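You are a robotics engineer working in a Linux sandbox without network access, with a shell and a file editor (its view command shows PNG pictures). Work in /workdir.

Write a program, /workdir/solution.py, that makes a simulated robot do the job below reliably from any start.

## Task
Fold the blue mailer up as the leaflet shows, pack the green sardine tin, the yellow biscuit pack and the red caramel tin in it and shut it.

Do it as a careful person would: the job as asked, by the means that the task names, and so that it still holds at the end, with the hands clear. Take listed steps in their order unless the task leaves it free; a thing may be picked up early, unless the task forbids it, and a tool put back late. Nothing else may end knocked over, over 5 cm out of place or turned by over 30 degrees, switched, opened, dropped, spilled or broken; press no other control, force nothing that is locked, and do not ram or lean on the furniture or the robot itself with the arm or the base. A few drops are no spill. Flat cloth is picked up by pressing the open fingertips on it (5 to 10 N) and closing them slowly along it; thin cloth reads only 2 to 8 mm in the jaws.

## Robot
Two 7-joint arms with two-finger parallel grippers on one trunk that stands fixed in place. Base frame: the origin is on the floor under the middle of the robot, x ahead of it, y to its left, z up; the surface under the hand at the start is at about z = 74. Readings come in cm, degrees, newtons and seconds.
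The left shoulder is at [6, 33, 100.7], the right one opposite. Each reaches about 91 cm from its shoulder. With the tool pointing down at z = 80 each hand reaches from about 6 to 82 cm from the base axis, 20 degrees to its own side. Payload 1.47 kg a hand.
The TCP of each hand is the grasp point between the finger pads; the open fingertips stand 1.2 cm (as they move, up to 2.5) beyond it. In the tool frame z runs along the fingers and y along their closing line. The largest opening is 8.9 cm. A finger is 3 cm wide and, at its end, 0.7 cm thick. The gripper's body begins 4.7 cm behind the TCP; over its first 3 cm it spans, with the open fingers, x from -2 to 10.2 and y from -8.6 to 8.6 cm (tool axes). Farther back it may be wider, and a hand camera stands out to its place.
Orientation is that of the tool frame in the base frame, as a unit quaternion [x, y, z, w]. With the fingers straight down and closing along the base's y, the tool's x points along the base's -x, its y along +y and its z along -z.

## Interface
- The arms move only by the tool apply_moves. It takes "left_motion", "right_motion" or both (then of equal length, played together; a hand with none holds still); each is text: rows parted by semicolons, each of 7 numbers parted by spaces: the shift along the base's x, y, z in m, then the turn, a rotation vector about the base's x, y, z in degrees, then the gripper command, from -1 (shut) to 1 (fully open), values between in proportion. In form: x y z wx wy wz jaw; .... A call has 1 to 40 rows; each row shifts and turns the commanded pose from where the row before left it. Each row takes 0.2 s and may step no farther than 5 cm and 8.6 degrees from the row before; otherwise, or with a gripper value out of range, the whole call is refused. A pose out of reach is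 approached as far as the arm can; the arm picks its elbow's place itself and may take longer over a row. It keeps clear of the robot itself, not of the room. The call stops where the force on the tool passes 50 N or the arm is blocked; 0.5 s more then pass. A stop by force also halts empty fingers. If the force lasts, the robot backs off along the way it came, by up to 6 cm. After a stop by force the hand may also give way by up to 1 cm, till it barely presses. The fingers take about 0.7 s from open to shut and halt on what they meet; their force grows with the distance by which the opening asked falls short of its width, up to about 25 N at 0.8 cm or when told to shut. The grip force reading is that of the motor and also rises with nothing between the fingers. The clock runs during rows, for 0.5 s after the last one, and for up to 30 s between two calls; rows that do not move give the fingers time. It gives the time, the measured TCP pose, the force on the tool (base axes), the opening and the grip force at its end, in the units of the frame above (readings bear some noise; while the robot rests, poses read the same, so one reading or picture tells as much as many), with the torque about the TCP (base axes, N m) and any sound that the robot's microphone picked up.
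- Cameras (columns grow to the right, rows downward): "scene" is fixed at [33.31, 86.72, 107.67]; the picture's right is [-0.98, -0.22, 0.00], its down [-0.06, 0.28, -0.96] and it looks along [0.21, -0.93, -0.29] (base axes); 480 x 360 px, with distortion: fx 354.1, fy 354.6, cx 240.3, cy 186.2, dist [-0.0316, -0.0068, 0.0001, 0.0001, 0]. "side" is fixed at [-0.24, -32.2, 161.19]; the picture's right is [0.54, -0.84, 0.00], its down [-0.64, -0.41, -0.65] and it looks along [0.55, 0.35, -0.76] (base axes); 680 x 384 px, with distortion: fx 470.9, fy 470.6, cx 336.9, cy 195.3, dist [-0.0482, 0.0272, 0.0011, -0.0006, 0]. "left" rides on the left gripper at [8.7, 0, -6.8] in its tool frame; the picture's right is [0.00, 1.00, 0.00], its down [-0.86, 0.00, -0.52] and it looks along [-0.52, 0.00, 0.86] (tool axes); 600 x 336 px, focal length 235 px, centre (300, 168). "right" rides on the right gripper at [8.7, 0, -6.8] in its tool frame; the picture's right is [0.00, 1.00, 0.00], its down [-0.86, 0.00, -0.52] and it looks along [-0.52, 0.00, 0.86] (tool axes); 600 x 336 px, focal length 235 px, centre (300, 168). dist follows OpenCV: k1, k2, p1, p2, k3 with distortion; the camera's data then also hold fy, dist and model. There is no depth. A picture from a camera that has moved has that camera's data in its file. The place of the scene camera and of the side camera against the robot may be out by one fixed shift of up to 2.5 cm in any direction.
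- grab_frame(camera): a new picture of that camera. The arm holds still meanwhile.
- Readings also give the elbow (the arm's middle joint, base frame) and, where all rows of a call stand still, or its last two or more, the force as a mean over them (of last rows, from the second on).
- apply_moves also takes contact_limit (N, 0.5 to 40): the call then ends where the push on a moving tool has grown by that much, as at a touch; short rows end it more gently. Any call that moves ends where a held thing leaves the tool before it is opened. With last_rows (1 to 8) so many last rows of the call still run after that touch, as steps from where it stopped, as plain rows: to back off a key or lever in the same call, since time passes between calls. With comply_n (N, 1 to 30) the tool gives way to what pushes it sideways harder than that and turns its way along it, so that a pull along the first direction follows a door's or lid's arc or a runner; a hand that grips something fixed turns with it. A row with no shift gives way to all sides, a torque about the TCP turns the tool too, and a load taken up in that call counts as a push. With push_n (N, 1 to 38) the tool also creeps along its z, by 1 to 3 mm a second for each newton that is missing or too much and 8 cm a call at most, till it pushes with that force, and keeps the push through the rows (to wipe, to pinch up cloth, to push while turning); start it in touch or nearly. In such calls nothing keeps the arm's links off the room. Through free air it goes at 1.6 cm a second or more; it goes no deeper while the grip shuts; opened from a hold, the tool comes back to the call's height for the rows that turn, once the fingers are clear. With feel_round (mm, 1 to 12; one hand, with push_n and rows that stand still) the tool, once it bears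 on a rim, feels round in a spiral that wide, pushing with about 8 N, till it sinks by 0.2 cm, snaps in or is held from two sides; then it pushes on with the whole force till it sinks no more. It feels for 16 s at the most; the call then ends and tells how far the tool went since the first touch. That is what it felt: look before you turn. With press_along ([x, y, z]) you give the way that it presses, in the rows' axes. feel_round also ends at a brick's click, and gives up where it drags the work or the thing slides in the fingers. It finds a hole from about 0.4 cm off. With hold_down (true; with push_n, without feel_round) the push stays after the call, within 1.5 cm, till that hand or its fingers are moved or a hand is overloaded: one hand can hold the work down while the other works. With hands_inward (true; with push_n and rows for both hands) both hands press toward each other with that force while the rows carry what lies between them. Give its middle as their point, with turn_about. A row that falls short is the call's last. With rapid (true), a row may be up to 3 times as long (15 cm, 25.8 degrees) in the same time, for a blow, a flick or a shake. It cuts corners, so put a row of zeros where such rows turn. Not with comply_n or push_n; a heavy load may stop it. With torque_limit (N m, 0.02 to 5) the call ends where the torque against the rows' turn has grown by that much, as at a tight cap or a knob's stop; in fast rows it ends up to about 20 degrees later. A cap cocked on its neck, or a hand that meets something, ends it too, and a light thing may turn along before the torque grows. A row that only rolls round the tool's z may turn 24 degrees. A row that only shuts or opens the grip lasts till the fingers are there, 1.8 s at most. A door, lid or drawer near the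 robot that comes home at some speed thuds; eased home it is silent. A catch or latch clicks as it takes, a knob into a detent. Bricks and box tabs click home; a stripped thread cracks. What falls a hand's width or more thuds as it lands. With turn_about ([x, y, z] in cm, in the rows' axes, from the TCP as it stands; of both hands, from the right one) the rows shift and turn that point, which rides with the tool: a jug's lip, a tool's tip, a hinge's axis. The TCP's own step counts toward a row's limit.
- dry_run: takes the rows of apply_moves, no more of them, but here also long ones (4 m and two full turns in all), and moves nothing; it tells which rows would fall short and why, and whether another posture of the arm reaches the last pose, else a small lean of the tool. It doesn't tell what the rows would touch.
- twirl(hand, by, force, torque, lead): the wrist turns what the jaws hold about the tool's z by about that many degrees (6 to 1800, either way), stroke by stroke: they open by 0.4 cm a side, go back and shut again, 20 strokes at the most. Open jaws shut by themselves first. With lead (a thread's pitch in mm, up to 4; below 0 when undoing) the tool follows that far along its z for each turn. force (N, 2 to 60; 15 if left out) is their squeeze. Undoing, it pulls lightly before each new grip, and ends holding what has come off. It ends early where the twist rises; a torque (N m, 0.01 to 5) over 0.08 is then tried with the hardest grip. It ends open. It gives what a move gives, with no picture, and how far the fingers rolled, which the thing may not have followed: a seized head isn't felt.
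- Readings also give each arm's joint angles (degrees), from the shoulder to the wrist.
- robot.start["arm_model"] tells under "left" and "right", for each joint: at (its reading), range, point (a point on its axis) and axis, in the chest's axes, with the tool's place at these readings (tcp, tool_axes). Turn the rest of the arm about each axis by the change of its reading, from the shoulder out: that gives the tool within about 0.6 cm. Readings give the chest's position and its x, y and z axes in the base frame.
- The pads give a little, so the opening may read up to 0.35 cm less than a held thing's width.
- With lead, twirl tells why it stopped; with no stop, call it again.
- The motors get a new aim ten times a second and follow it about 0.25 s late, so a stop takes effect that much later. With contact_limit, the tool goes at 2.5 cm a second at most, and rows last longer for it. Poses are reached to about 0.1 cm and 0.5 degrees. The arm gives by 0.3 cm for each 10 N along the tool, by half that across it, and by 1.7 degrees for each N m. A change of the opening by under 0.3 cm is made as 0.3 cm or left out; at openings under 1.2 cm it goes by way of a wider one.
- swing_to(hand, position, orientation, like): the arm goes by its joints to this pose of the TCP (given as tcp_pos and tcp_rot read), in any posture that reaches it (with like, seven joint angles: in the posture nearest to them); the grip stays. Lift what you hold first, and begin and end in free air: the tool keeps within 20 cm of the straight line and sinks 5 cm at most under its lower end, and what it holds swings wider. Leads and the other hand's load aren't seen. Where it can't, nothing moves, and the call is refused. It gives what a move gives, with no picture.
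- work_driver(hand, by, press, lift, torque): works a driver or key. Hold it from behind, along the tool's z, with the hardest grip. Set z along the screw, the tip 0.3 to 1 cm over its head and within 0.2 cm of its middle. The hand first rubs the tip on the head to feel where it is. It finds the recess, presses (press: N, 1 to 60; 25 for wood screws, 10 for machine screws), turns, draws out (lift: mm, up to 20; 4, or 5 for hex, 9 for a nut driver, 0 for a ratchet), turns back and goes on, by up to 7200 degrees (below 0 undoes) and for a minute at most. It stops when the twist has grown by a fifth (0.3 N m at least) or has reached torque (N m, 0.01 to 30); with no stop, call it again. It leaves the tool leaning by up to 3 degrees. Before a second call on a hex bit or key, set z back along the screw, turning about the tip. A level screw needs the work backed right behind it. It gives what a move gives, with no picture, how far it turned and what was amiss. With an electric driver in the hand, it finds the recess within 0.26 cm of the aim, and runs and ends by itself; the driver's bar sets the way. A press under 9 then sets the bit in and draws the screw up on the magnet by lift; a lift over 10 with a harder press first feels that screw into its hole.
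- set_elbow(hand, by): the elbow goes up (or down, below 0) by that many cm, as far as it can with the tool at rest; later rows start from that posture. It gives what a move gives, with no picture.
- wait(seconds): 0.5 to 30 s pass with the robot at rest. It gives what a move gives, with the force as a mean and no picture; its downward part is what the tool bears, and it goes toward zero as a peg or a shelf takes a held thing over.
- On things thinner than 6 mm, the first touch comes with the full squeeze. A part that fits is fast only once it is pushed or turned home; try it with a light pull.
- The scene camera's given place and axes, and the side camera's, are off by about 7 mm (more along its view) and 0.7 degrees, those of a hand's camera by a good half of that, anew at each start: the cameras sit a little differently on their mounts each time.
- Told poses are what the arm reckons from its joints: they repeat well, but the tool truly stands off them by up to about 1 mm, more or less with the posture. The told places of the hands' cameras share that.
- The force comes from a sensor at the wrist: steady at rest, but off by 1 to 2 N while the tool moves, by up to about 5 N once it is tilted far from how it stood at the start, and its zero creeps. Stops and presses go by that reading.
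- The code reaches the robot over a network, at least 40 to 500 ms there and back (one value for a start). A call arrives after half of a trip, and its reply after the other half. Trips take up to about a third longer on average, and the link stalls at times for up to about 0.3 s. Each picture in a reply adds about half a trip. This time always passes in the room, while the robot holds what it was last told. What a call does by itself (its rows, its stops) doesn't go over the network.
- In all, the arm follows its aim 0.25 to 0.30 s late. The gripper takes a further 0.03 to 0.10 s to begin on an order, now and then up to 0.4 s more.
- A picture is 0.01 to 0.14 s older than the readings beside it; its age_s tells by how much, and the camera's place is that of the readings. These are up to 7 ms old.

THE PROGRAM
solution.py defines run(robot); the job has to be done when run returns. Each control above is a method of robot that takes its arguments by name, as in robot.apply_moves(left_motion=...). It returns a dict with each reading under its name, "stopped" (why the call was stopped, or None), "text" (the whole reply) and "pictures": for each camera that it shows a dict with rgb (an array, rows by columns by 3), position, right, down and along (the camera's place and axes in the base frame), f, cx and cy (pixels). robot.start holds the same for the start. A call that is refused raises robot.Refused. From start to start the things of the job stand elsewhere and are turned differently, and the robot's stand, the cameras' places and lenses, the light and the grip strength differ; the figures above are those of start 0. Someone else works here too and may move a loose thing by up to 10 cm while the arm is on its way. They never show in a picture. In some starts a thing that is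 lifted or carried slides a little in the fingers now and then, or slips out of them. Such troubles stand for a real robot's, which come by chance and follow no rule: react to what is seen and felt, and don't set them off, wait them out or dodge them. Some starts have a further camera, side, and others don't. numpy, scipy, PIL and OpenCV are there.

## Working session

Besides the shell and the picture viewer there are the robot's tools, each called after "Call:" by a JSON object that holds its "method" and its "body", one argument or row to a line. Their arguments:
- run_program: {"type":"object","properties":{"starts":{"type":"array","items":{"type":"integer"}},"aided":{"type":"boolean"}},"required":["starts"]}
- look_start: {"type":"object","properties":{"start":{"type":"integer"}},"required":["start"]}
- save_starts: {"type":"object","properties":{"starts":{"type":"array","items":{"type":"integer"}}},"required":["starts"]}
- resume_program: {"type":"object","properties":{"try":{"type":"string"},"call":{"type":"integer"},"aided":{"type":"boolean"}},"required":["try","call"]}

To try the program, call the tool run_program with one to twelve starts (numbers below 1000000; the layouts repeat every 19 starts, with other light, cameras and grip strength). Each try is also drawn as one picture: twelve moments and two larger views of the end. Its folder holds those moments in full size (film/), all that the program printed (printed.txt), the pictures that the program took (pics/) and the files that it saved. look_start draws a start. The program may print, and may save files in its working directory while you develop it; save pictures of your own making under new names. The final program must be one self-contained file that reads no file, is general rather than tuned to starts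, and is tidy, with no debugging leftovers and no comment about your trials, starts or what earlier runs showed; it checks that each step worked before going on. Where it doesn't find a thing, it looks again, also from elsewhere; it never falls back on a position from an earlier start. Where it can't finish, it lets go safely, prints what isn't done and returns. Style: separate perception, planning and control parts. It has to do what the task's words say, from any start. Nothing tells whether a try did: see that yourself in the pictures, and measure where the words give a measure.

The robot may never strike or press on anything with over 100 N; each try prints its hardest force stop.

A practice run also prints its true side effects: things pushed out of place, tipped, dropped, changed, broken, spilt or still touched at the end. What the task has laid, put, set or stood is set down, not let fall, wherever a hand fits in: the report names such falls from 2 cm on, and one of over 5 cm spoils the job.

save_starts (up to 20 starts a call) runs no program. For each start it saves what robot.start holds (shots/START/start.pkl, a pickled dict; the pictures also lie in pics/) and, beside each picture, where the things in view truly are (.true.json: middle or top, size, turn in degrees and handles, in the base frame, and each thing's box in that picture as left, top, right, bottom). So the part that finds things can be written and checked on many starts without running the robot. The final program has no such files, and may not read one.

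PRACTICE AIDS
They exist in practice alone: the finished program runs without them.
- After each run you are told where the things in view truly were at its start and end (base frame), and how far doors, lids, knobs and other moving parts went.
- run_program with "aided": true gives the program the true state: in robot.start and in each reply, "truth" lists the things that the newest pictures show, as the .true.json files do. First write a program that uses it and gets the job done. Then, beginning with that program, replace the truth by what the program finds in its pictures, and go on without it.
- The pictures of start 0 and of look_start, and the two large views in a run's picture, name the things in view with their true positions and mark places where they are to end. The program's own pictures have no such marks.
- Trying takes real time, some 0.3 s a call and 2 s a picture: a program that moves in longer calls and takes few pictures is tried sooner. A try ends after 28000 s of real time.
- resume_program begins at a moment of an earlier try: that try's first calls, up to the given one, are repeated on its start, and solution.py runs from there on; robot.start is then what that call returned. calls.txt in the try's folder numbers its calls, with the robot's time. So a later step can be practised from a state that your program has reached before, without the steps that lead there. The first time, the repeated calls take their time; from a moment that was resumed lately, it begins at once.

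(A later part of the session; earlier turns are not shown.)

```bash
cd /workdir; cat src/3_planning.py
```

```text
# ======================================================================================================================
# Planning: the arms' reach, and where the mailer should stand
# ======================================================================================================================

def between(start, end, part):
    """The pose part of the way along the straight move from one pose to another."""
    turn = rot(part * rot_vector(end.rotation @ start.rotation.T))
    return Pose(start.position + part * (end.position - start.position), turn @ start.rotation, end.width)


def steps_between(start, end, length, turn):
    """In how many steps of at most this length and turn the move is made."""
    return int(np.ceil(max(1, np.linalg.norm(end.position - start.position) / length - 1e-6,
                           np.linalg.norm(rot_vector(end.rotation @ start.rotation.T)) / turn - 1e-6)))


def filled_in(poses, length=8, turn=25):
    path = poses[:1]
    for start, end in zip(poses, poses[1:]):
        count = steps_between(start, end, length, turn)
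        path += [between(start, end, k / count) for k in range(1, count)] + [end]
    return path


class ArmModel:
    """The kinematics of one arm, from the joint axes that the robot tells. Joint angles are in radians."""

    def __init__(self, start, side):
        model, chest = start['arm_model'][side], vec(*start['chest position'])
        self.zero, self.limits = np.radians(model['at']), np.radians(model['range'])
        self.points, self.tcp = vec(*model['point']) + chest, vec(*model['tcp']) + chest
        self.axes = np.array([unit(axis) for axis in model['axis']])
        self.tool = Rotation.from_matrix(vec(*model['tool_axes']).T).as_matrix()
        self.crosses = np.array([np.cross(np.eye(3), axis) for axis in self.axes])
        self.shoulder = self.points[0]

    def forward(self, joints):
        """The TCP's position and rotation, and each joint's point and axis."""
        by = (joints - self.zero)[:, None, None]
        turns = np.eye(3) + np.sin(by) * self.crosses + (1 - np.cos(by)) * self.crosses @ self.crosses
        R, shift, points, axes = np.eye(3), np.zeros(3), np.empty((7, 3)), np.empty((7, 3))
        for i in range(7):
            points[i], axes[i] = R @ self.points[i] + shift, R @ self.axes[i]
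            R = R @ turns[i]
            shift = points[i] - R @ self.points[i]
        return R @ self.tcp + shift, R @ self.tool, points, axes

    def solve(self, joints, pose, swivel):
        """Joint angles near the given ones that reach the pose with the elbow so swivelled, and the miss that is left."""
        for _ in range(12):
            position, rotation, points, axes = self.forward(joints)
            miss = np.r_[pose.position - position, 20 * np.radians(rot_vector(pose.rotation @ rotation.T))]
            if np.linalg.norm(miss) < 0.1:
                break
            J = np.c_[np.c_[np.cross(axes, position - points), 20 * axes], 2 * np.eye(7)[2]]
            joints = joints + np.linalg.solve(J @ J.T + 2 * np.eye(7), J @ np.r_[miss, 2 * (swivel - joints[2])])
        return joints, np.linalg.norm(miss)

    def margin(self, joints, poses):
        """The least room, in degrees, that the joints keep to their ends.

        A stretched arm, a whirling wrist and a wrist near the other shoulder count as a lack of room, too.
        """
        least, swivel = 180.0, joints[2]
        for pose in filled_in(poses):
            before = joints
            joints, miss = self.solve(joints, pose, swivel)
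            room = np.degrees(np.minimum(joints - self.limits[:, 0], self.limits[:, 1] - joints)).min()
            stretch, whirl = np.degrees(joints[3]) - 30, 60 - np.degrees(abs(joints - before)[4])
            apart = np.linalg.norm(self.forward(joints)[2][5] - self.shoulder * (1, -1, 1)) - 21.5
            least = min(least, room, stretch / 1.5, whirl, 3 * apart, 180 if miss < 0.3 else -miss)
            if least < -15:
                break
        return least

    def first_joints(self, pose, swivel):
        """The joint angles for a pose, found by way of the plain posture with the fingers down."""
        bearing = azimuth_of(pose.position - 25 * pose.rotation[:, 2] - self.shoulder)
        joints = np.radians([bearing * self.axes[0, 2] - 0.7 * swivel, 10, swivel, 100, 0, 70, 0])
        position, rotation = self.forward(joints)[:2]
        axis = np.cross(rotation[:, 2], pose.rotation[:, 2]) + 1e-9
        tilt = unit(axis) * np.degrees(np.arctan2(np.linalg.norm(axis), rotation[:, 2] @ pose.rotation[:, 2]))
        for part in (0.33, 0.67, 1):
            on_the_way = Pose(position + part * (pose.position - position), rot(part * tilt) @ rotation, 0)
            joints = self.solve(joints, on_the_way, np.radians(swivel))[0]
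        _, rotation, _, axes = self.forward(joints)
        joints[6] = np.radians(wrap(np.degrees(joints[6]) + rot_vector(pose.rotation @ rotation.T) @ axes[6]))
        return self.solve(joints, pose, np.radians(swivel))[0]

    def posture(self, poses):
        """The joint angles to begin a path in, the elbow as upright as the path allows, and their margin."""
        best = None
        for swivel in (0, 25, -25, 45, 65):
            joints = self.first_joints(poses[0], swivel * self.axes[0, 2])
            margin = self.margin(joints, poses) - abs(swivel) / 12
            if best is None or margin > best[1]:
                best = joints, margin
            if margin > 18:
                break
        return best


def parking(side, mailer):
    """The base pose in which an idle hand waits, well to its side of the mailer and looking at it."""
    y = np.clip(mailer['y'] - SIDES[side] * 42, -45, 62)
    return fingers_at((38, y, mailer['z'] + 26), downward(-90 * SIDES[side]), OPEN)


def table_lookouts(side, height):
    """Base poses from which a hand overlooks its half of the table."""
    return [fingers_at((x, SIDES[side] * y, height + 27), downward(SIDES[side] * camera), OPEN)
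            for x, y, camera in ((37, -26, 165), (48, -36, 100), (48, -18, 0), (35, -8, 200), (45, -45, 150))]


def survey_poses(model, mailer):
    """Base poses that show the flat blank from three sides and heights, which reveals how the camera is mounted."""
    way = (place_of(mailer) + 5 * heading(mailer['yaw'] + 90) - model.shoulder) * (1, 1, 0)
    spot = (model.shoulder + unit(way) * np.clip(np.linalg.norm(way), 40, 57)) * (1, 1, 0) + mailer['z'] * UP
    poses = []
    for turn, height in ((-90, 25), (-150, 14), (90, 21)):
        camera = azimuth_of(way) + turn
        x, y, z = spot + (0.6 * height - 3.3) * heading(camera) + height * UP
        poses.append(fingers_at((max(x, 32), y, z), downward(camera), OPEN))
    return poses


def sketch(*parts):
    """A few poses that stand for a whole path."""
    return [pose for part in parts for pose in part[:-1:4] + part[-1:]]


def gated(*parts):
    return [at_gate(parts[0][0])] + sketch(*parts)


def from_above(pose):
    return [shifted(pose, 12 * UP), pose]


# A stage is a part of the job for which the mailer stays in one place: the x, y and yaw that suit the arms best, and
# the paths that the hands take there, and how far the mailer has to stay from the goods.
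Stage = namedtuple('Stage', 'station paths aloof', defaults=[0])
HOLD, WALL_HOLD = gated(front_hold()), gated(wall_hold())
EARS, RAISE = gated(*ear_fold(-1, 152), *ear_fold(1, 152)), gated(pry_outline(PRY_SIDE), *side_raise())
ROLL, WING = gated(*side_roll()), gated(*wing_fold(180))
SHOVEL = gated([lid_shovel(0, 22)], [lid_shovel(angle) for angle in range(0, 147, 7)], [lid_shovel(80, 24)])
FLAT_STAGE = Stage((43, 28, -79), [
    ('left', SHOVEL), ('right', sketch(pry_outline(PRY_FRONT), *front_fold(143))),
    ('left', from_above(floor_press('front'))), ('left', gated(pry_outline(PRY_BACK))), ('left', HOLD),
    ('right', gated([floor_press('back')])), ('right', gated([floor_press('side')]))])
RIGHT_STAGE = Stage((43, 31, -104), [('left', HOLD), ('right', RAISE), ('right', EARS)])
LEFT_STAGE = Stage((44, 30, -99), [('right', HOLD), ('left', RAISE), ('left', EARS)])
LOCK_STAGE = Stage((44, 30, -101), [('right', HOLD), ('right', ROLL), ('left', ROLL), ('right', WALL_HOLD),
                                    ('left', gated([ear_press(72, 6), ear_press(90)]))])
PACK_STAGE = Stage((47, 19, -95), [('right', gated([over_box(0, -2, 12), over_box(-5, 0, 1)])), ('right', HOLD)], 13)
LID_STAGE = Stage((47, 19, -95), [('right', gated(*tuck_fold(116))), ('left', WING), ('right', WING), ('left', HOLD),
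                                  ('right', HOLD), ('left', gated(*lid_shut())), ('right', gated([lid_lookout()])),
                                  ('right', gated(wall_press()))])


def way_between(start, end):
    """The mailer's states, a short step apart, on the straight way to another place."""
    by = vec(end['x'] - start['x'], end['y'] - start['y'], wrap(end['yaw'] - start['yaw']))
    parts = np.linspace(0, 1, 2 + int(max(np.linalg.norm(by[:2]) / 1.5, abs(by[2]) / 4)))
    return [{**start, **{key: start[key] + part * change for key, change in zip(PLACE, by)}} for part in parts]


def in_loops(poses, turn):
    """Adds small loops to the path of fingers that drag the blank, since it follows a turn only while it slides.

    It lags a little even then, so the fingers turn somewhat farther.
    """
    poses = filled_in(poses, 0.6, 0.9)
    loops = np.ceil(len(poses) / 12)
    return [Pose(position + 1.5 * (heading(135) - heading(135 + 360 * loops * part)), rot_z(0.15 * turn * part) @ R, width)
            for (position, R, width), part in zip(poses, np.linspace(0, 1, len(poses)))]


class Site:
    """The free part of the table: from its front edge to the strip where the leaflet stands, round the loose goods."""

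    def __init__(self, models, mailer, goods, edge):
        self.models, rim = models, MAILER.rim(mailer)
        self.near = rim[MAILER.owners == 0, 0].min() if edge is None else edge
        self.far = max(rim[:, 0].max() + 0.5, 0 if edge is None else edge + 53)
        row = vec(*(place_of(state)[:2] for state in goods.values()))
        along = np.linalg.svd(row - row.mean(0))[2][0]
        self.board = Block(*row.mean(0), azimuth_of(along), 30, 15, 0, mailer['z'] + BOARD_HEIGHT)
        self.goods = goods

    def levels(self, state):
        """The heights at which a loose good in this place may stand: that of the board, of the table or of either."""
        beyond = self.board.distance(place_of(state))
        return [self.board.top] * bool(beyond < 1.5) + [self.board.top - BOARD_HEIGHT] * bool(beyond > -1.5)

    def footprints(self, but=None):
        return [footprint(good, state) for good, state in self.goods.items() if good is not but]

    def is_free(self, points, room):
        blocks = self.footprints() + [self.board]
        return points[:, 0].max() <= self.far - 0.8 * room and not any(
            ((block.distance(points) < room) & (points[:, 2] < block.top + 0.7)).any() for block in blocks)

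    def way(self, mailer, station):
        """A free way for the mailer: turning as it goes, else after it; None if there is neither."""
        shifted_only = {**station, 'yaw': mailer['yaw']}
        ways = way_between(mailer, station), way_between(mailer, shifted_only) + way_between(shifted_only, station)[1:]
        return next((way for way in ways if all(self.is_free(MAILER.rim(state), 0) for state in way[2:])), None)

    def allows(self, stage, mailer, station):
        """Whether the mailer can be slid to this station, and the hands have room for the stage's work there."""
        rim = MAILER.rim(station)
        if rim[MAILER.owners == 0, 0].min() < self.near - 0.5 or not self.is_free(rim, 0 if station is mailer else 1):
            return False
        if any(np.linalg.norm((rim - place_of(state))[:, :2], axis=1).min() < stage.aloof for state in self.goods.values()):
            return False
        hands = [hand_corners(Frame(station, side).to_base(pose)) for side, path in stage.paths for pose in path]
        return self.is_free(np.concatenate(hands), 1) and self.way(mailer, station) is not None

    def margin(self, stage, station, floor):
        """The least margin of the stage's paths; it gives up once that is under `floor`."""
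        least = np.inf
        for side, path in stage.paths:
            least = min(least, self.models[side].posture([Frame(station, side).to_base(pose) for pose in path])[1])
            if least < floor:
                break
        return least

    def station(self, stage, mailer, lenience=0):
        """Where the mailer should stand for a stage: where it is, if that is near enough; None if nowhere will do."""
        offsets = sorted(product(range(-12, 13, 2), range(-12, 22, 3), range(-24, 25, 6)),
                         key=lambda by: np.linalg.norm(vec(*by) * (1, 0.8, 0.5)))
        stations = ({**mailer, **dict(zip(PLACE, vec(*by) + stage.station))} for by in offsets)
        best, best_margin = None, -3
        for station in islice((station for station in stations if self.allows(stage, mailer, station)), 60):
            margin = self.margin(stage, station, best_margin)
            if margin > best_margin:
                best, best_margin = station, margin
            if margin >= 11:
                break
        near = best is None or len(way_between(mailer, best)) <= 3 + lenience // 2
        enough = max(-3, min(8, best_margin - 4) - 1.5 * lenience)
        if near and self.allows(stage, mailer, mailer) and self.margin(stage, mailer, enough) > enough:
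            return mailer
        return best


# ======================================================================================================================
# Planning: packing. The right hand does it.
# ======================================================================================================================

# The open hand fits only into the middle of the box, so the first two goods are set down there and pushed aside. In the
# end all have to lie within the room that the wings and the tuck flap leave as they come down inside the walls.
TRAY = Block(0, 0, 0, 19.8, 13, 0, None)
ROOM = Block(0, 0.35, 0, 17.4, 12.5, 0, None)
LANDINGS = {SARDINES: 2.0, BISCUITS: -1.8, CARAMELS: -0.3}
ASIDE = {SARDINES: 6.85, BISCUITS: -7.15}
GRIP_HEIGHT = 0.7
FINGER_AT_GOODS = 1.35

Take = namedtuple('Take', 'camera detour merit')


def grasp(good, state, camera, height, slack):
    """The base pose of the jaws across a good, their tips this high above its foot."""
    return fingers_at(place_of(state) + height * UP, downward(camera), good.width + slack)


def way_in(width, x):
    """How a good is carried: low to the side of the box, up, and over the wall."""
    return [over_box(*point, width) for point in ((24, -5, 5), (22, -4, 10.5), (x, -2.5, 10.5))]


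class Pickup:
    """Plans how a loose good is taken up from among the other goods and the mailer."""

    def __init__(self, good, site, mailer):
        self.good, self.site, self.mailer, self.rim = good, site, mailer, MAILER.rim(mailer)
        self.neighbours = site.footprints(but=good)
        self.onward = [Frame(mailer, 'right').to_base(pose) for pose in way_in(good.width, 0)]

    def body_room(self, poses):
        """How far the gripper's body and its camera stay from the mailer on a path with the fingers down."""
        bodies = (Block(*(position + 4.6 * R[:, 0])[:2], azimuth_of(R[:, 0]), 13.6, width + 8.4, 0, None)
                  for position, R, width in filled_in(poses, 4, 15))
        return min(body.distance(self.rim).min() for body in bodies)

    def room(self, state, camera, detour=()):
        """How far the hand stays from all else when it takes the good up with the camera at this azimuth."""
        pose = grasp(self.good, state, camera, GRIP_HEIGHT, 2)
        jaws = Block(state['x'], state['y'], camera, 3, pose.width + 2 * FINGER_AT_GOODS, 0, None)
        beside = [jaws.distance(block.outline()).min() for block in self.neighbours]
        return min(beside + [self.body_room([pose, *detour, self.onward[0]]) - 1])

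    def cameras(self, state):
        return range(0, 360, 20) if is_round(self.good) else (state['yaw'], state['yaw'] + 180)

    def ease(self, poses):
        return min(15, self.site.models['right'].posture(poses)[1])

    def takes(self, camera):
        """The ways to take the good with the camera at this azimuth, each with its merit.

        Where the wrist cannot make the short turn to the box, it turns the long way round at the gate.
        """
        state, turn = self.site.goods[self.good], wrap(self.mailer['yaw'] + 270 - camera)
        gate = place_of(self.mailer) + rot_z(self.mailer['yaw']) @ (*GATE[:2], 5)
        long_way = [fingers_at(gate, downward(camera + part * (turn - np.copysign(360, turn))), self.good.width - 0.5)
                    for part in (0.1, 0.4, 0.7, 1)]
        for detour in ([], long_way):
            room = self.room(state, camera, detour)
            if room > 0.2:
                ease = self.ease(from_above(grasp(self.good, state, camera, GRIP_HEIGHT, 2)) + detour + self.onward)
                yield Take(camera, detour, 4 * min(2.5, room) + ease - (6 if detour else abs(turn) / 60))
                if ease > 8:
                    break

    def best_take(self):
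        """The take that leaves the hand most room and the arm most at ease; None if the good is hemmed in."""
        takes = chain.from_iterable(map(self.takes, self.cameras(self.site.goods[self.good])))
        return max(takes, key=lambda take: take.merit, default=None)

    def free_spot(self):
        """The nearest state on its level to which the good can be drawn and then taken up from, or None."""
        state, site = self.site.goods[self.good], self.site
        on_board = state['z'] > self.mailer['z'] + BOARD_HEIGHT / 2
        walls = Block(*(self.mailer[key] for key in PLACE), 22, 13.6, 0, None)
        blocks, outline = self.neighbours + [walls] + [site.board] * (not on_board), footprint(self.good, state).outline()
        least = [min(0.3, block.distance(outline).min() - 0.2) for block in blocks]
        azimuths = range(0, 360, 15)
        for reach in range(1, 18):
            azimuths = [azimuth for azimuth in azimuths if all(
                block.distance(outline + reach * heading(azimuth)[:2]).min() > gap for block, gap in zip(blocks, least))]
            for azimuth in azimuths:
                x, y, _ = spot = place_of(state) + reach * heading(azimuth)
                borne = site.board.distance(spot) < -1.5 if on_board else site.near + 4 < x < site.far - 4
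                moved = {**state, 'x': x, 'y': y}
                if borne and any(self.room(moved, camera) > 1 for camera in self.cameras(moved)):
                    return moved
        return None

    def drawing(self, spot):
        """Base poses of shut fingers over the good and over that spot; None if they don't get there."""
        ends = [place_of(state) + (GOOD_HEIGHT + 1.5) * UP for state in (self.site.goods[self.good], spot)]
        paths = [[fingers_at(end, downward(camera)) for end in ends] for camera in range(0, 360, 30)]
        return max((path for path in paths if self.body_room(path) > 0), default=None,
                   key=lambda path: 4 * min(2.5, self.body_room(path)) + self.ease(from_above(path[0]) + path[1:]))


def landing(good, packed):
    """The X and Y at which a good is set down, with room round it and the fingers. `packed` holds footprints."""
    body = Block(0, 0, 90, good.length, good.width, good.rounding, None).outline()
    points = np.r_[body, mirrored([(good.width / 2 + FINGER_AT_GOODS, y) for y in (-1.5, 0, 1.5)])]

    def merit(spot):
        room = min([0.6, -TRAY.distance(points + spot).max()] + [other.distance(points + spot).min() for other in packed])
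        return room - 0.03 * np.linalg.norm(vec(*spot) - (LANDINGS[good], ROOM.y))

    return max(product(np.arange(-2.2, 2.25, 0.1), np.arange(-3, 3.1, 0.2)), key=merit)


def overhang(block):
    """By how much a packed good has to be shifted to be clear of the wings and the tuck flap."""
    outline, half = block.outline() - (ROOM.x, ROOM.y), vec(ROOM.length, ROOM.width) / 2
    return np.r_[np.maximum(-half - outline.min(0), 0) + np.minimum(half - outline.max(0), 0), 0]


def side_push(block, x):
    """Shut fingers go down beside a packed good and push it outward till its middle is at this X."""
    side, half = np.sign(x), block.width / 2 / cos(wrap(block.yaw - 90, 180))
    start, end = block.x - side * (half + FINGER_AT_GOODS + 0.3), x - side * (block.width / 2 + FINGER_AT_GOODS)
    return [over_box(at, block.y, z) for at, z in ((start, 3.8), (start, 1.0), (end, 1.0))]


def top_spot(block):
    """Shut fingers over a packed good, as near its middle as the hand gets by leaning away from the side wall."""
    x = np.clip(block.x, -6.8, 6.8)
    lean = np.interp(x, (-6.8, -5.4, 5.4, 6.8), (15, 0, 0, -15))
    return fingers_at((x, np.clip(block.y, -4.5, 4), block.top + 1.5), downward(270, lean))
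```

```bash
cd /workdir; cat src/4_control.py
```

```text
# ======================================================================================================================
# Control
# ======================================================================================================================

class Trouble(Exception):
    """A step did not go as it should."""


class Refusal(Trouble):
    """The robot refused a call, and nothing moved."""


class Rig:
    """The robot, its latest readings, and what is known of the mailer."""

    def __init__(self, robot):
        self.robot, self.readings = robot, robot.start
        self.mailer = dict(FLAT, z=TABLE_HEIGHT, yaw=0.0)
        self.hands = {side: Hand(self, side) for side in SIDES}
        self.clicks = 0

    def call(self, control, **arguments):
        try:
            self.readings = getattr(self.robot, control)(**arguments)
        except self.robot.Refused as refusal:
            raise Refusal(f'the robot refused {control}: {refusal}') from None
        self.clicks += self.readings['text'].count('click')
        return self.readings

    def wait(self, seconds):
        self.call('wait', seconds=seconds)

    def view(self, camera):
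        picture = self.robot.grab_frame(camera=camera)['pictures'][camera]
        return View(picture, self.hands[camera].mount) if camera in self.hands else View(picture)


class Hand:
    """One arm with its gripper. Poses and forces are in its frame of the mailer unless they are called base."""

    def __init__(self, rig, side):
        self.rig, self.side = rig, side
        self.model = ArmModel(rig.robot.start, side)
        self.mount = np.zeros(6)
        self.base_aim = self.base_pose
        self.wall_grip = None
        self.load = None

    def reading(self, name):
        return self.rig.readings[f'{self.side}_{name}']

    @property
    def frame(self):
        return Frame(self.rig.mailer, self.side)

    @property
    def base_pose(self):
        rotation = Rotation.from_quat(self.reading('tcp_rot')).as_matrix()
        return Pose(vec(*self.reading('tcp_pos')), rotation, self.reading('grip_width'))

    @property
    def pose(self):
        return self.frame.to_local(self.base_pose)

    @property
    def aim(self):
        return self.frame.to_local(self.base_aim)

    @property
    def force(self):
        return vec(*self.reading('force')) @ self.frame.axes

    @property
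    def joints(self):
        return np.radians(self.reading('joint angles'))

    def resync(self):
        self.base_aim = self.base_pose._replace(width=self.base_aim.width)

    def rows(self, base_poses, step, hold):
        """For each row of a move through these poses, the pose that it ends in."""
        rows, start = [], self.base_aim
        for end in base_poses:
            count = steps_between(start, end, step, 8)
            rows += [between(start, end, k / count) for k in range(1, count)] + [end]
            start = end
        return rows + [start] * hold

    def play(self, rows, options):
        """Sends rows to the robot. Gives why it stopped, if it did, and how many rows it played."""
        lines = []
        for start, end in zip([self.base_aim] + rows, rows):
            turn = rot_vector(end.rotation @ start.rotation.T)
            jaw = np.clip(2 * end.width / OPEN - 1, -1, 1)
            lines.append(' '.join(f'{value:.6f}' for value in (*(end.position - start.position) / 100, *turn, jaw)))
        reply = self.rig.call('apply_moves', **{f'{self.side}_motion': ';'.join(lines)}, **options)
        stop_row = re.search(r'in row (\d+)', reply['stopped'] or '')
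        played = int(stop_row[1]) if stop_row else len(rows)
        self.base_aim = rows[played - 1]
        shortfall = max(map(float, re.findall(r'short by (\d+\.?\d*)', reply['text'])), default=0)
        if reply['stopped'] or shortfall:
            self.resync()
        if shortfall > 1:
            raise Trouble(f'the {self.side} arm cannot reach')
        return reply['stopped'], played

    def follow(self, base_poses, step=3.0, hold=0, **options):
        """Moves through base poses in straight lines. Tells whether a contact limit or the loss of a load ended the move."""
        rows = self.rows(base_poses, step, hold)
        while rows:
            stopped, played = self.play(rows[:40], options)
            if not stopped:
                rows = rows[played:]
            elif 'as much as was asked' in stopped or 'left the tool' in stopped and self.load:
                return True
            elif 'left the tool' not in stopped:
                raise Trouble(f'the {self.side} arm was stopped: {stopped}')
            else:
                rows = self.rows(rows[played:] or rows[-1:], 1.1 * step, 0)
        return False

    def move(self, *poses, **options):
        return self.follow([self.frame.to_base(pose) for pose in poses], **options)

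    def shift(self, by, width=None, **options):
        return self.move(shifted(self.aim, by, width), **options)

    def grip(self, width):
        self.shift(np.zeros(3), width, hold=2)

    def has_load(self):
        """Whether the jaws still hold the good that they took."""
        if self.load and not -0.33 < self.pose.width - self.load.width < 0.5:
            self.load = None
        return self.load is not None

    def is_at(self, pose, within):
        return np.linalg.norm((tips_of(self.pose) - tips_of(pose))[:2]) < within

    def rise(self, height=13, **options):
        self.shift(max(0, height - tips_of(self.aim)[2]) * UP, **options)

    def swing(self, *base_poses):
        """Goes by the joints to the first pose, in a posture that suits the others too. The grip stays."""
        first, joints = base_poses[0], self.model.posture(list(base_poses))[0]
        reply = self.rig.call('swing_to', hand=self.side, position=first.position.tolist(), like=np.degrees(joints).tolist(),
                              orientation=Rotation.from_matrix(first.rotation).as_quat().tolist())
        self.base_aim = first._replace(width=self.base_aim.width)
        if reply['stopped']:
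            self.resync()
            raise Trouble(f'the {self.side} arm was stopped: {reply["stopped"]}')

    def views_from(self, base_poses):
        """Pictures from one pose after the other, leaving out those that the arm doesn't get to."""
        for pose in base_poses:
            with suppress(Refusal):
                if self.model.posture([pose])[1] > 3:
                    self.swing(pose)
                    yield self.rig.view(self.side)

    def begin(self, path, then=()):
        """Swings to the first pose of a path and moves through the rest, in a posture that suits what follows."""
        self.swing(*map(self.frame.to_base, path + sketch(list(then))))
        self.move(shifted(path[0], 0, path[1].width), *path[1:], step=4)

    def enter(self, path, then=()):
        """Takes up a path by way of the gate."""
        self.begin([at_gate(path[0])] + path, then)

    def leave(self):
        """Goes up clear of the walls and back to the gate."""
        self.rise()
        self.move(at_gate(self.aim), step=4)

    def park(self):
        self.swing(parking(self.side, self.rig.mailer))

    def take_wall(self, path):
        """Goes down over a wall and shuts the jaws on it. Tells whether they have it."""
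        over, low, *shut = path
        self.move(over)
        if self.move(shifted(low, 3.5 * UP), low, contact_limit=10):
            return False
        self.move(*shut, step=1.5, hold=2)
        self.wall_grip = shut[-1]
        return self.pose.width > 0.1

    def let_go(self):
        self.wall_grip = None
        self.grip(4)
        self.leave()

    def touch(self, depth, force=3.0):
        """Goes down slowly till it meets something. Tells whether it did."""
        return self.shift(-depth * UP, step=0.3, contact_limit=force)

    def push_along(self, base_poses, force, **options):
        """Moves through level base poses while it pushes down with this force."""
        self.follow(base_poses, push_n=force, press_along=[0, 0, -1], **options)
        sag = vec(*self.reading('force')) * (0.06, 0.06, 0.03)
        self.base_aim = self.base_aim._replace(position=self.base_pose.position - sag)

    def bear(self, force, slide=np.zeros(3)):
        """Pushes down with this force, and keeps the push till the hand is moved again."""
        self.push_along([self.frame.to_base(shifted(self.aim, slide))], force, step=0.2, hold=3, hold_down=True)

    def pin(self, force, braced=np.zeros(3)):
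        """Presses what lies under the fingers on the table. The arm's own give is taken out, but for a bracing force."""
        if not self.touch(2.5, 4):
            raise Trouble(f'there is nothing under the {self.side} fingers')
        self.bear(force, 0.02 * force * unit((self.model.shoulder - self.base_aim.position) @ self.frame.axes * (1, 1, 0)))
        self.bear(force, 0.065 * (self.force - braced) * (1, 1, 0))

    def carried_along(self, way, lift):
        """The base poses that keep the hand where it is on the mailer while that goes a way."""
        return [Frame(state, self.side).to_base(shifted(self.aim, lift * UP)) for state in way]

    def slide(self, way):
        """Takes the mailer along a way of states in the jaws."""
        self.follow(self.carried_along(way, 0.15) + self.carried_along(way[-1:], 0), step=1.6)
        self.rig.mailer = way[-1]

    def drag(self, way):
        """Takes the blank along a way of states under the fingertips."""
        poses = in_loops(self.carried_along(way, 0), wrap(way[-1]['yaw'] - way[0]['yaw']))
        self.push_along(poses[:1] * 3 + poses, 20, step=1.5)
        self.rig.mailer = way[-1]

    def draw(self, base_shift):
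        """Goes down on what lies under the fingers and draws it along by its top."""
        self.touch(3.2)
        self.push_along([self.base_aim] * 2 + [shifted(self.base_aim, base_shift + 0.4 * unit(base_shift))], 5, step=0.5)

    def pry(self, pry):
        """Bends a flat panel up by its free edge, keeping the push on that edge steady. Ends beside the edge."""
        hover, normal = pry_pose(pry, 0, -0.7, 0.8), heading(pry.normal)
        self.move(hover, step=1.5)
        zero, depth, met = self.force, pry.push / 11, False
        table = 0.8 + (self.pose.position - hover.position)[2] if self.touch(1.3) else 0.05
        for angle in pry.angles:
            self.move(pry_pose(pry, angle, depth, table + 0.03 * pry.push * min(1, angle / 6)), step=0.3)
            outward = pry_turn(pry, angle) @ normal
            push = (self.force - zero) @ outward
            if met and push < 0.25 * pry.push:
                break
            met = met or push > 0.4 * pry.push
            if met and angle:
                depth += np.clip((pry.push - push) / 11, -0.3, 0.3)
        self.shift((depth + 0.8) * outward + 0.7 * normal)

    def press_home(self):
        """Pushes down in small steps, giving way sideways, till both tabs click or the push is as hard as it may be."""
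        both = self.rig.clicks + 2
        for depth in (0.6,) + 15 * (0.3,):
            self.shift(0.05 * self.force * (1, 1, 0) - depth * UP, step=0.3, hold=1)
            if self.rig.clicks >= both or self.force[2] > 43:
                break

    def back_off(self):
        """Sets down what the hand carries, frees it from whatever it was at and parks it."""
        carrying, self.load, self.wall_grip = self.has_load(), None, None
        for _ in range(2 * carrying):
            self.touch(12)
        if self.reading('finger_force') > 5 and self.pose.width > 0.1:
            self.grip(min(OPEN, self.pose.width + 2))
        if tips_of(self.pose)[2] < 20:
            self.shift(-8 * self.aim.rotation[:, 2], step=1.5)
        self.rise(24, step=1.5)
        self.park()
```

```bash
cd /workdir; sed -n 1,340p src/5_job.py
```

```text
# ======================================================================================================================
# The job
# ======================================================================================================================

STANDING = 58


def attempts(aim, count=3):
    """Counts the tries at something; the caller breaks off once it has worked."""
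    yield from range(count)
    raise Trouble(f'could not {aim}')


class Job:
    def __init__(self, robot):
        self.rig = Rig(robot)
        self.left, self.right = self.rig.hands['left'], self.rig.hands['right']
        self.site = None
        self.packed = {}
        self.tumbled = set()

    def other(self, hand):
        return self.left if hand is self.right else self.right

    # ---- Looking ----

    def accept(self, views, expected):
        """Takes over what the views show of the mailer, if they show it well. `expected` names creases in doubt."""
        fit = track_mailer(views, {**self.rig.mailer, **expected}, list(expected))
        if fit.share > 0.5 and fit.support > 22:
            self.rig.mailer = fit.state
            return True
        return False

    def look(self, hand, expected=None):
        """Finds from beside the mailer how it stands and is folded."""
        views = []
        for view in hand.views_from([hand.frame.to_base(pose) for pose in lookouts()]):
            views.append(view)
            if self.accept(views, expected or {}):
                return
        raise Trouble('the mailer cannot be made out')

    def glance(self, hand, expected):
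        """Looks from where the hand is, and from beside the mailer only if that doesn't do."""
        if not self.accept([self.rig.view(hand.side)], expected):
            hand.rise()
            self.look(hand, expected)

    def shows_rather(self, hand, change):
        """Whether the hand's picture shows the mailer with these creases changed rather than as it was."""
        views, before = [self.rig.view(hand.side)], self.rig.mailer
        return agreement(MAILER, {**before, **change}, views) > agreement(MAILER, before, views)

    def angle(self, crease):
        return self.rig.mailer[crease]

    def is_locked(self, side):
        return self.angle(f'{side} wall top') > 55

    def height(self, panel):
        """How high a panel reaches above the table."""
        return MAILER.rim(self.rig.mailer)[MAILER.owners == MAILER.names.index(panel), 2].max() - self.rig.mailer['z']

    def table_views(self, hand):
        return hand.views_from(table_lookouts(hand.side, self.rig.mailer['z']))

    def search_mailer(self, views, sweep=180):
        """Finds the mailer roughly: in these views, else from over the table."""
        further = ([view] for hand in (self.left, self.right) for view in self.table_views(hand))
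        for some in chain([views], further):
            state = find_mailer(some, self.rig.mailer, sweep)
            if state:
                self.rig.mailer = state
                return
        raise Trouble('the mailer cannot be found')

    def find_tumbled(self, good, view, height):
        """Finds a good by its outline, if it is one that may lie upside down."""
        if good not in self.tumbled:
            return None
        packed = [in_base(block, self.rig.mailer) for other, block in self.packed.items() if other is not good]
        return find_outline(good, view, height, self.site.footprints(but=good) + packed)

    def find_loose(self, good, view, expected=None):
        """Finds a loose good in a view. Before the work begins it stands on the board."""
        table = self.rig.mailer['z']
        levels = [table + BOARD_HEIGHT, table] if self.site else [table + BOARD_HEIGHT]
        state = find_good(good, view, levels, expected) or self.find_tumbled(good, view, table)
        if state and self.site and state['z'] not in self.site.levels(state):
            levels = self.site.levels(state)
            state = find_good(good, view, levels, state) or self.find_tumbled(good, view, levels[0])
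        return state

    def goods_in(self, view, goods):
        """The states of those of these goods that a view shows whole."""
        states = {good: self.find_loose(good, view) for good in goods}
        return {good: state for good, state in states.items()
                if state and view.shows(view.project(good.shape.rim(state))).all()}

    def search_goods(self, goods, first=()):
        """Looks from these base poses and then over the table till it has found the goods. Gives their states."""
        found = {}
        for view in chain(self.right.views_from(first), self.table_views(self.right)):
            found.update(self.goods_in(view, set(goods) - set(found)))
            if len(found) == len(goods):
                return found
        raise Trouble(' and '.join(f'the {good.name}' for good in goods if good not in found) + ' cannot be found')

    def calibrate(self, hand):
        """Finds the flat blank exactly, and with it how the hand's camera is mounted. Gives the views that it took."""
        rig = self.rig
        for _ in attempts('make out the blank'):
            views = list(hand.views_from(survey_poses(hand.model, rig.mailer)))
            hand.park()
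            views.append(rig.view(hand.side))
            fit = refine(MAILER, climb(MAILER, rig.mailer, views)[1], views, dict(x=2, y=2, yaw=5), calibrate=True)
            if fit.share > 0.7:
                rig.mailer, hand.mount = fit.state, fit.mount
                return views
            self.search_mailer(views[-1:] + [rig.view('scene')])

    def survey(self):
        rig = self.rig
        self.search_mailer([View(picture) for picture in rig.robot.start['pictures'].values()])
        self.right.park()
        views = self.calibrate(self.left) + self.calibrate(self.right)
        models = {side: hand.model for side, hand in rig.hands.items()}
        self.site = Site(models, rig.mailer, self.search_goods(GOODS), find_table_edge(views, rig.mailer))

    # ---- Holding and moving the mailer ----

    def way_to(self, stage, lenience=0):
        """The way to the stage's station; empty if the mailer stands there."""
        station = self.site.station(stage, self.rig.mailer, lenience)
        if station is None and stage.aloof:
            return self.way_to(stage._replace(aloof=0))
        if station is None:
            raise Trouble('there is no place where the arms reach the mailer')
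        return [] if station is self.rig.mailer else self.site.way(self.rig.mailer, station)

    def make_way(self, hand, way):
        """Parks a hand clear of the whole way that the mailer is about to go."""
        hand.swing(parking(hand.side, min(way, key=lambda state: SIDES[hand.side] * state['y'])))

    def bring_blank(self):
        """Slides the flat blank under the left fingertips to where it is folded."""
        for attempt in attempts('slide the blank into place', 6):
            self.look(self.left)
            way = self.way_to(FLAT_STAGE, attempt)
            if not way:
                break
            self.make_way(self.right, way)
            spot = floor_press('drag')
            self.left.begin(from_above(spot), [self.left.frame.to_local(Frame(way[-1], 'left').to_base(spot))])
            self.left.touch(2.5, 4)
            self.left.drag(way)
            self.left.rise()

    def hold(self, hand, stage, path=None):
        """Takes the mailer by a wall, the front one unless a path is given, and holds it down at the stage's station."""
        other = self.other(hand)
        if other.wall_grip:
            other.let_go()
        for _ in attempts('take hold of the mailer', 4):
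            way, grip = self.way_to(stage), path or front_hold(self.angle('front'))
            if hand.wall_grip and not way:
                break
            if not hand.wall_grip:
                hand.enter(grip[:1], grip)
            if hand.wall_grip or hand.take_wall(grip):
                if way:
                    self.make_way(other, way)
                    hand.slide(way)
                hand.bear(10)
                self.look(other)
                if hand.is_at(hand.wall_grip, 1.5):
                    break
            hand.let_go()
            self.look(hand, {'front': min(90, self.angle('front'))})

    def place(self, stage):
        self.hold(self.right, stage)
        self.left.park()
        self.right.let_go()
        self.look(self.right)

    def keep_in_reach(self, stage):
        """Puts the mailer back if it has been pushed out of the arms' reach."""
        if self.site.margin(stage, self.rig.mailer, -3) < -3:
            self.place(stage)

    # ---- Folding ----

    def pry_up(self, hand, pry, expected, panel, height, then=()):
        """Pries a panel till it rests this high above the table."""
        for _ in attempts(f'lift the {panel} off the table', 5):
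            if self.height(panel) > height:
                break
            if tips_of(hand.aim)[2] > 12:
                hand.enter(pry_outline(pry)[:1], pry_outline(pry) + list(then))
            hand.pry(pry)
            self.glance(hand, expected)

    def pin_blank(self):
        spot = floor_press('front')
        for _ in attempts('pin the blank down'):
            self.bring_blank()
            self.left.begin(from_above(spot))
            self.left.pin(28, braced=6 * Y)
            self.look(self.right)
            if self.left.is_at(spot, 2):
                break
            self.left.rise()

    def fold_front_wall(self):
        if self.angle('front') > STANDING:
            return
        self.pin_blank()
        right = self.right
        for attempt in attempts('fold the front wall up'):
            entry, arc, out = front_fold(143 + 3 * attempt)
            self.pry_up(right, PRY_FRONT, {'front': 12}, 'front', 1.1, entry + arc)
            if tips_of(right.aim)[2] > 12:
                right.enter(pry_outline(PRY_FRONT)[:1], entry + arc)
                right.move(shifted(pry_outline(PRY_FRONT)[0], -7 * UP))
            right.move(*entry)
            right.move(*arc, step=1)
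            self.rig.wait(15)
            right.move(*out)
            right.leave()
            self.look(right, {'front': 84})
            if self.angle('front') > STANDING:
                break
        self.left.leave()

    def fold_back_wall(self):
        left, right = self.left, self.right
        for _ in attempts('fold the back wall up', 4):
            if self.angle('back') > STANDING:
                break
            right.enter(from_above(floor_press('back')))
            right.pin(20)
            self.look(left)
            if right.is_at(floor_press('back'), 3):
                self.pry_up(left, PRY_BACK, {'back': 9}, 'left wing', 1.9)
                left.leave()
                left.enter([lid_shovel(0, 22)], [lid_shovel(angle) for angle in range(0, 147, 7)])
                left.move(lid_shovel(0), step=1.5)
                left.move(*map(lid_shovel, [*range(6, 85, 6), *range(78, 29, -6)]), step=2)
                right.rise()
                right.begin(from_above(floor_press('side')))
                right.pin(25)
                left.move(*map(lid_shovel, np.linspace(30, 146, 19)), step=2)
                self.rig.wait(15)
                left.move(*map(lid_shovel, np.linspace(146, 80, 11)), step=2)
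                left.move(lid_shovel(80, 24))
                left.move(at_gate(left.aim))
                self.look(left, {'back': 73})
            right.leave()

    def fold_ears(self, hand):
        ears = {-1: f'{hand.side} front ear', 1: f'{hand.side} back ear'}
        for attempt in attempts(f'fold the {hand.side} ears in'):
            for end in (end for end, ear in ears.items() if self.angle(ear) < 65):
                entry, arc, out = ear_fold(end, 152 + 4 * attempt)
                if tips_of(hand.aim)[2] > 12:
                    hand.enter(entry, arc)
                else:
                    hand.move(*entry)
                hand.move(*arc, step=1.2)
                self.rig.wait(3)
                hand.move(*out, step=1.5)
            if tips_of(hand.aim)[2] < 12:
                hand.move(fingers_at((20, 0, 6), EAR_ATTITUDE), at_gate(hand.aim))
            self.look(hand, dict.fromkeys(ears.values(), 86))
            if min(map(self.angle, ears.values())) > 65:
                break

    def raise_side(self, hand):
        outer, inner = f'{hand.side} outer wall', f'{hand.side} inner wall'
        entry, lift, out = side_raise()
        for _ in attempts(f'raise the {hand.side} side', 4):
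            if self.height(inner) > 6.5:
                break
            self.pry_up(hand, PRY_SIDE, {inner: 18}, inner, 1.5, entry + lift)
            if tips_of(hand.aim)[2] > 12:
                hand.enter(entry[:1], entry + lift)
            hand.move(*entry)
            hand.move(*lift, step=1)
            hand.move(*out)
            self.look(hand, {outer: 27, inner: 20})

    def prepare_side(self, hand, stage):
        """Folds one side's ears in and raises its wall part way, while the other hand holds the front wall."""
        self.hold(self.other(hand), stage)
        self.fold_ears(hand)
        self.raise_side(hand)

    def prepare_right_side(self):
        self.prepare_side(self.right, RIGHT_STAGE)

    def prepare_left_side(self):
        self.prepare_side(self.left, LEFT_STAGE)

    def lock_side(self, hand):
        """Rolls a raised side over the ears and presses its tabs into the floor."""
        walls = [f'{hand.side} {part}' for part in ('outer wall', 'wall top', 'inner wall')]
        entry, roll = side_roll()
        for _ in attempts(f'roll the {hand.side} side over the ears'):
            hand.enter(entry, roll)
            hand.move(*roll[:9], step=1.3)
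            hand.move(*roll[9:], step=0.6)
            if self.shows_rather(hand, dict(zip(walls, (90, 30, 135)))):
                break
            hand.let_go()
            self.look(hand, {wall: self.angle(wall) for wall in walls[::2]})
            self.raise_side(hand)
        clicks = self.rig.clicks
        for _ in attempts(f'lock the {hand.side} wall', 6):
            if not hand.move(round_wall(3.2, 1.6), round_wall(1.4, 1.6), step=0.5, contact_limit=22):
                hand.grip(0.8)
                hand.press_home()
            if self.rig.clicks == clicks:
                hand.move(round_wall(3.6, hand.pose.width + 0.5), step=0.6)
            if self.rig.clicks > clicks:
                break
            hand.move(round_wall(4.4, 1.2), round_wall(4.8, 0.8), step=0.2, hold=2)
        self.rig.mailer.update(zip(walls, (90, 79, 101)), front=89, back=89)
        self.rig.mailer.update({f'{hand.side} {end} ear': 90 for end in ('front', 'back')})
        hand.move(round_wall(max(1.5, tips_of(hand.pose)[2]), 4), hold=1)

    def lock_right_side(self):
        """The left hand holds the mailer by the back ear meanwhile, which sets the back wall upright."""
        left, right = self.left, self.right
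        if self.is_locked('right'):
            return
        self.hold(right, LOCK_STAGE)
        back = self.angle('back')
        left.enter([ear_press(back, 7), ear_press(back, 1.2)])
```

```bash
cd /workdir; sed -n 341,700p src/5_job.py
```

```text
        left.touch(2.5)
        left.move(*(ear_press(angle, -0.25) for angle in np.linspace(back, 90, 7)), step=0.4)
        left.bear(15)
        right.let_go()
        self.look(right, {'back': 87, 'front': 86})
        self.lock_side(right)
        right.leave()
        left.leave()

    def lock_left_side(self):
        if not self.is_locked('left'):
            self.hold(self.right, LOCK_STAGE, wall_hold())
            self.lock_side(self.left)
            self.left.leave()

    # ---- Packing ----

    def place_for_packing(self):
        self.place(PACK_STAGE)

    def make_room(self, pickup):
        """Draws a hemmed-in good by its top to where the hand can take it, or else takes the box away from it."""
        hand, spot = self.right, pickup.free_spot()
        path = spot and pickup.drawing(spot)
        if not path:
            self.place_for_packing()
            return
        hand.swing(*from_above(path[0]), path[1])
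        hand.follow(from_above(path[0]), step=2)
        hand.draw(path[1].position - path[0].position)
        self.site.goods[pickup.good] = spot

    def approach(self, good, take, seen):
        """Brings the open jaws just over a loose good. Gives the camera's azimuth, or None if the good has moved.

        Glare may hide it from some heights, so it is enough if it has just been `seen` once.
        """
        hand, goods, camera = self.right, self.site.goods, take.camera
        hover = grasp(good, goods[good], camera, 11, 3)
        hand.swing(hover, grasp(good, goods[good], camera, 0, 3), *take.detour, *map(hand.frame.to_base, way_in(0, 0)))
        hand.follow([hover])
        for low in (False, True, True, True):
            expected, view = goods.pop(good), self.rig.view('right')
            goods.update({} if self.tumbled else self.goods_in(view, list(goods)))
            found = self.find_loose(good, view, expected)
            seen = seen or found is not None
            if low and not seen:
                break
            state = goods[good] = found or expected
            moved = np.linalg.norm((place_of(state) - place_of(expected))[:2])
            turned = 0 if is_round(good) else wrap(state['yaw'] - camera, 180)
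            camera += turned
            if moved > 3 or abs(turned) > 20 or Pickup(good, self.site, self.rig.mailer).room(state, camera, take.detour) < 0:
                break
            hand.follow([grasp(good, state, camera, 3.3, 2)])
            if low and moved < 0.6 and abs(turned) < 4:
                return camera
        return None

    def pick(self, good, take, seen):
        """Takes a loose good up and brings it beside the box. Tells whether the jaws hold it."""
        hand, camera = self.right, self.approach(good, take, seen)
        if camera is None or not hand.touch(4.8):
            return False
        state = self.site.goods.pop(good)
        touched = tips_of(hand.base_pose)[2] - state['z']
        if touched > BOARD_HEIGHT + 0.3:
            return False
        height = np.clip(GRIP_HEIGHT, touched + 0.15, touched + GRIP_HEIGHT)
        hand.follow([grasp(good, state, camera, height, slack) for slack in (2, 0.6, -0.5)], hold=3)
        hand.load = good
        hand.rise(5, step=1.5)
        if hand.has_load():
            hand.follow(take.detour + [hand.frame.to_base(way_in(good.width - 0.5, 0)[0])], step=2.5)
        return hand.has_load()

    def held_offset(self, good, view):
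        """How far behind the fingertips the view shows the middle of the held good."""
        hand = self.right
        x, y, z = tips_of(hand.base_pose)
        expected = dict(x=x, y=y, z=z - GRIP_HEIGHT, yaw=azimuth_of(hand.base_pose.rotation[:, 0]))
        state = find_good(good, view, (z - GRIP_HEIGHT, z - GRIP_HEIGHT - 0.6), expected) or expected
        return np.clip((place_of(state) - place_of(expected)) @ hand.frame.axes[:, 1], -3, 3)

    def set_down(self, good):
        """Carries the held good into the box and lets go of it there, unless it slips out on the way."""
        hand, width = self.right, good.width - 0.5
        x, y = landing(good, self.packed.values())
        self.accept([self.rig.view('right')], {})
        hand.move(*way_in(width, x), step=2.5)
        for _ in range(2):
            hand.rise(10.5)
            view = self.rig.view('right')
            self.accept([view], {})
            if not hand.has_load():
                hand.rise(15)
                return
            middle = y - self.held_offset(good, view)
            hand.move(over_box(x, middle, 10.5, width))
            if not hand.move(over_box(x, middle, 3.8, width), step=2, contact_limit=4):
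                hand.touch(3.4)
            if tips_of(hand.pose)[2] < FLOOR_HEIGHT + GRIP_HEIGHT + 0.9:
                break
        hand.load = None
        hand.shift(0.1 * UP, good.width + 0.6, hold=3)

    def note_if_packed(self, good, state):
        inside = relative(state, self.rig.mailer)
        if TRAY.distance(place_of(inside)) < 0:
            self.packed[good] = footprint(good, inside)
            self.site.goods.pop(good, None)

    def look_inside(self, *awaited):
        """Finds the packed goods and the awaited ones in the box, from over its middle. The fingers end shut."""
        hand = self.right
        if tips_of(hand.aim)[2] > 12:
            hand.enter([over_box(0, 1, 13)])
        hand.rise(5)
        hand.move(over_box(0, 1, tips_of(hand.aim)[2]), over_box(0, 1, 6), step=2)
        view = self.rig.view('right')
        self.accept([view], {})
        for good in (*self.packed, *awaited):
            floor = self.rig.mailer['z'] + FLOOR_HEIGHT
            state = (find_good(good, view, [floor]) or find_good(good, view, [floor + GOOD_HEIGHT])
                     or self.find_tumbled(good, view, floor))
            if state:
                self.note_if_packed(good, state)

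    def push_aside(self, good):
        """Pushes a packed good towards its wall to make room for the next."""
        hand, side = self.right, np.sign(ASIDE[good])
        for _ in range(3):
            if side * (ASIDE[good] - self.packed[good].x) < 0.4:
                break
            above, beside, end = side_push(self.packed[good], ASIDE[good])
            hand.move(above)
            if not hand.move(beside, step=0.5, contact_limit=2.5):
                hand.move(end, step=0.4, contact_limit=4)
                hand.shift(-0.5 * side * X)
            self.look_inside()

    def draw_in(self):
        """Draws the goods by their tops out of the way of the wings and the tuck flap."""
        hand = self.right
        for _ in range(8):
            block = max(self.packed.values(), key=lambda block: np.linalg.norm(overhang(block)))
            shift = overhang(block)
            if np.linalg.norm(shift) < 0.1:
                break
            hand.move(top_spot(block))
            hand.draw(hand.frame.axes @ shift)
            self.look_inside()

    def recover(self, good):
        """Finds a good that was moved or has slipped out. If its colour shows nowhere, it has tumbled over."""
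        beside = [self.right.frame.to_base(pose) for pose in side_lookouts()]
        try:
            state = self.search_goods([good], beside)[good]
        except Trouble:
            self.tumbled.add(good)
            self.look_inside(good)
            if good in self.packed:
                return
            self.right.leave()
            state = self.search_goods([good], beside)[good]
        self.site.goods[good] = state
        self.note_if_packed(good, state)

    def bring_in(self, good, just_seen):
        """One try at getting a loose good into the box."""
        pickup = Pickup(good, self.site, self.rig.mailer)
        take = pickup.best_take()
        if take is None:
            self.make_room(pickup)
        elif self.pick(good, take, just_seen):
            self.set_down(good)
            self.look_inside(good)
            if good not in self.packed:
                self.right.leave()
        else:
            self.right.grip(good.width + 2)

    def pack(self, good):
        for _ in attempts(f'pack the {good.name}', 12):
            if good in self.packed:
                break
            self.right.rise()
            lost = good not in self.site.goods
            if lost:
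                self.recover(good)
            if good not in self.packed:
                self.keep_in_reach(PACK_STAGE)
                self.bring_in(good, lost)
        if tips_of(self.right.aim)[2] > 12:
            self.keep_in_reach(PACK_STAGE)
            self.look_inside()
        if good in ASIDE:
            self.push_aside(good)
        else:
            self.draw_in()
        self.right.leave()

    def pack_sardine_tin(self):
        self.pack(SARDINES)

    def pack_biscuit_pack(self):
        self.pack(BISCUITS)

    def pack_caramel_tin(self):
        self.pack(CARAMELS)

    # ---- The lid ----

    def fold_wing(self, hand, firmness):
        self.hold(self.other(hand), LID_STAGE)
        entry, arc, out = wing_fold(182 + 3 * firmness)
        hand.enter(entry, arc)
        hand.move(*arc, step=1.2)
        self.rig.wait(2 + 6 * firmness)
        hand.move(*out, step=1.5)
        hand.move(at_gate(hand.aim))
        self.rig.mailer[f'{hand.side} wing'] = 93

    def fold_tuck_flap(self, hand, firmness):
        self.hold(self.other(hand), LID_STAGE)
        entry, arc, out = tuck_fold(116 + 5 * firmness)
        hand.enter(entry, arc)
        hand.move(arc[0], hold=1)
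        hand.move(*arc[1:])
        hand.move(*out)
        hand.move(at_gate(hand.aim))
        self.rig.mailer['tuck'] = 59

    def fold_lid_flaps(self):
        """The wings have to rest square to the lid or a little beyond, or they catch on the side walls."""
        left, right = self.left, self.right
        folds = (('tuck', 45, self.fold_tuck_flap, right), ('right wing', 88, self.fold_wing, right),
                 ('left wing', 88, self.fold_wing, left))
        for attempt in range(3):
            for flap, least, fold, hand in folds:
                if self.angle(flap) < least:
                    fold(hand, attempt)
            for hand in (left, right):
                if hand.wall_grip:
                    hand.let_go()
            flaps = {flap: self.angle(flap) for flap, *_ in folds}
            right.enter([lid_lookout()])
            seen = self.accept([self.rig.view('right')], flaps)
            right.leave()
            if not seen:
                self.look(right, flaps)
            if all(self.angle(flap) >= least for flap, least, *_ in folds):
                break

    def swing_lid(self, hand):
        """Swings the lid down with the tuck flap steered in. Tells whether it came right down."""
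        entry, swing, home = lid_shut(min(60, self.angle('lid')))
        hand.enter(entry, swing + home)
        if not hand.move(*swing, step=1, contact_limit=14):
            hand.move(*home[:2], step=1)
            hand.move(*home[2:], step=0.5, contact_limit=14)
        came_down = tips_of(hand.pose)[2] < LID_CREASE[2] + 0.7
        hand.rise(24, step=2)
        hand.leave()
        return came_down

    def shut_lid(self):
        """The right hand pins the box by a side wall meanwhile, since bending the tuck flap would push it away."""
        left, right = self.left, self.right
        for attempt in attempts('shut the lid', 4):
            if self.angle('lid') < 15:
                self.keep_in_reach(LID_STAGE)
            beside, on_wall = wall_press(27 + 3 * attempt)
            right.enter([beside, on_wall])
            right.pin(15)
            self.look(left, {'lid': self.angle('lid')})
            pressed_home = right.is_at(on_wall, 1) and self.swing_lid(left)
            right.move(beside)
            right.leave()
            self.rig.mailer['tuck'] = 90 if pressed_home else 62
            self.look(right, {'lid': 90 if pressed_home else 40})
            if pressed_home and self.angle('lid') > 82:
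                break
        left.park()
        right.park()

    # ---- The whole ----

    def steps(self):
        return [self.survey, self.fold_front_wall, self.fold_back_wall, self.prepare_right_side, self.prepare_left_side,
                self.lock_right_side, self.lock_left_side, self.place_for_packing, self.pack_sardine_tin,
                self.pack_biscuit_pack, self.pack_caramel_tin, self.fold_lid_flaps, self.shut_lid]

    def clear_hands(self):
        """Takes both hands away from the work, the one that holds the mailer last."""
        if 'x' not in self.rig.mailer:
            return
        for hand in sorted((self.left, self.right), key=lambda hand: bool(hand.wall_grip)):
            for _ in range(2):
                with suppress(Trouble):
                    hand.back_off()
                    break

    def take_stock(self):
        """Finds after a setback where the mailer stands, and how far the creases that are still free are folded."""
        if not self.site:
            return
        views = [self.rig.view(camera) for camera in ('left', 'right')]
        if not self.accept(views, {}):
            self.search_mailer(views + [self.rig.view('scene')], sweep=60)
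        for hand in (self.left, self.right):
            creases = ['lid'] if self.is_locked('right') else ['front', 'back']
            creases += [] if self.is_locked(hand.side) else [f'{hand.side} outer wall', f'{hand.side} inner wall']
            self.look(hand, {crease: self.angle(crease) for crease in creases})


def run(robot):
    job = Job(robot)
    to_do = job.steps()
    for setbacks in range(4):
        try:
            if setbacks:
                job.take_stock()
            while to_do:
                to_do[0]()
                del to_do[0]
            print('The mailer is folded, packed and shut.')
            return
        except Trouble as trouble:
            print(f'Setback: {trouble}.')
            job.clear_hands()
    print('Not done:', ', '.join(step.__name__.replace('_', ' ') for step in to_do))
```

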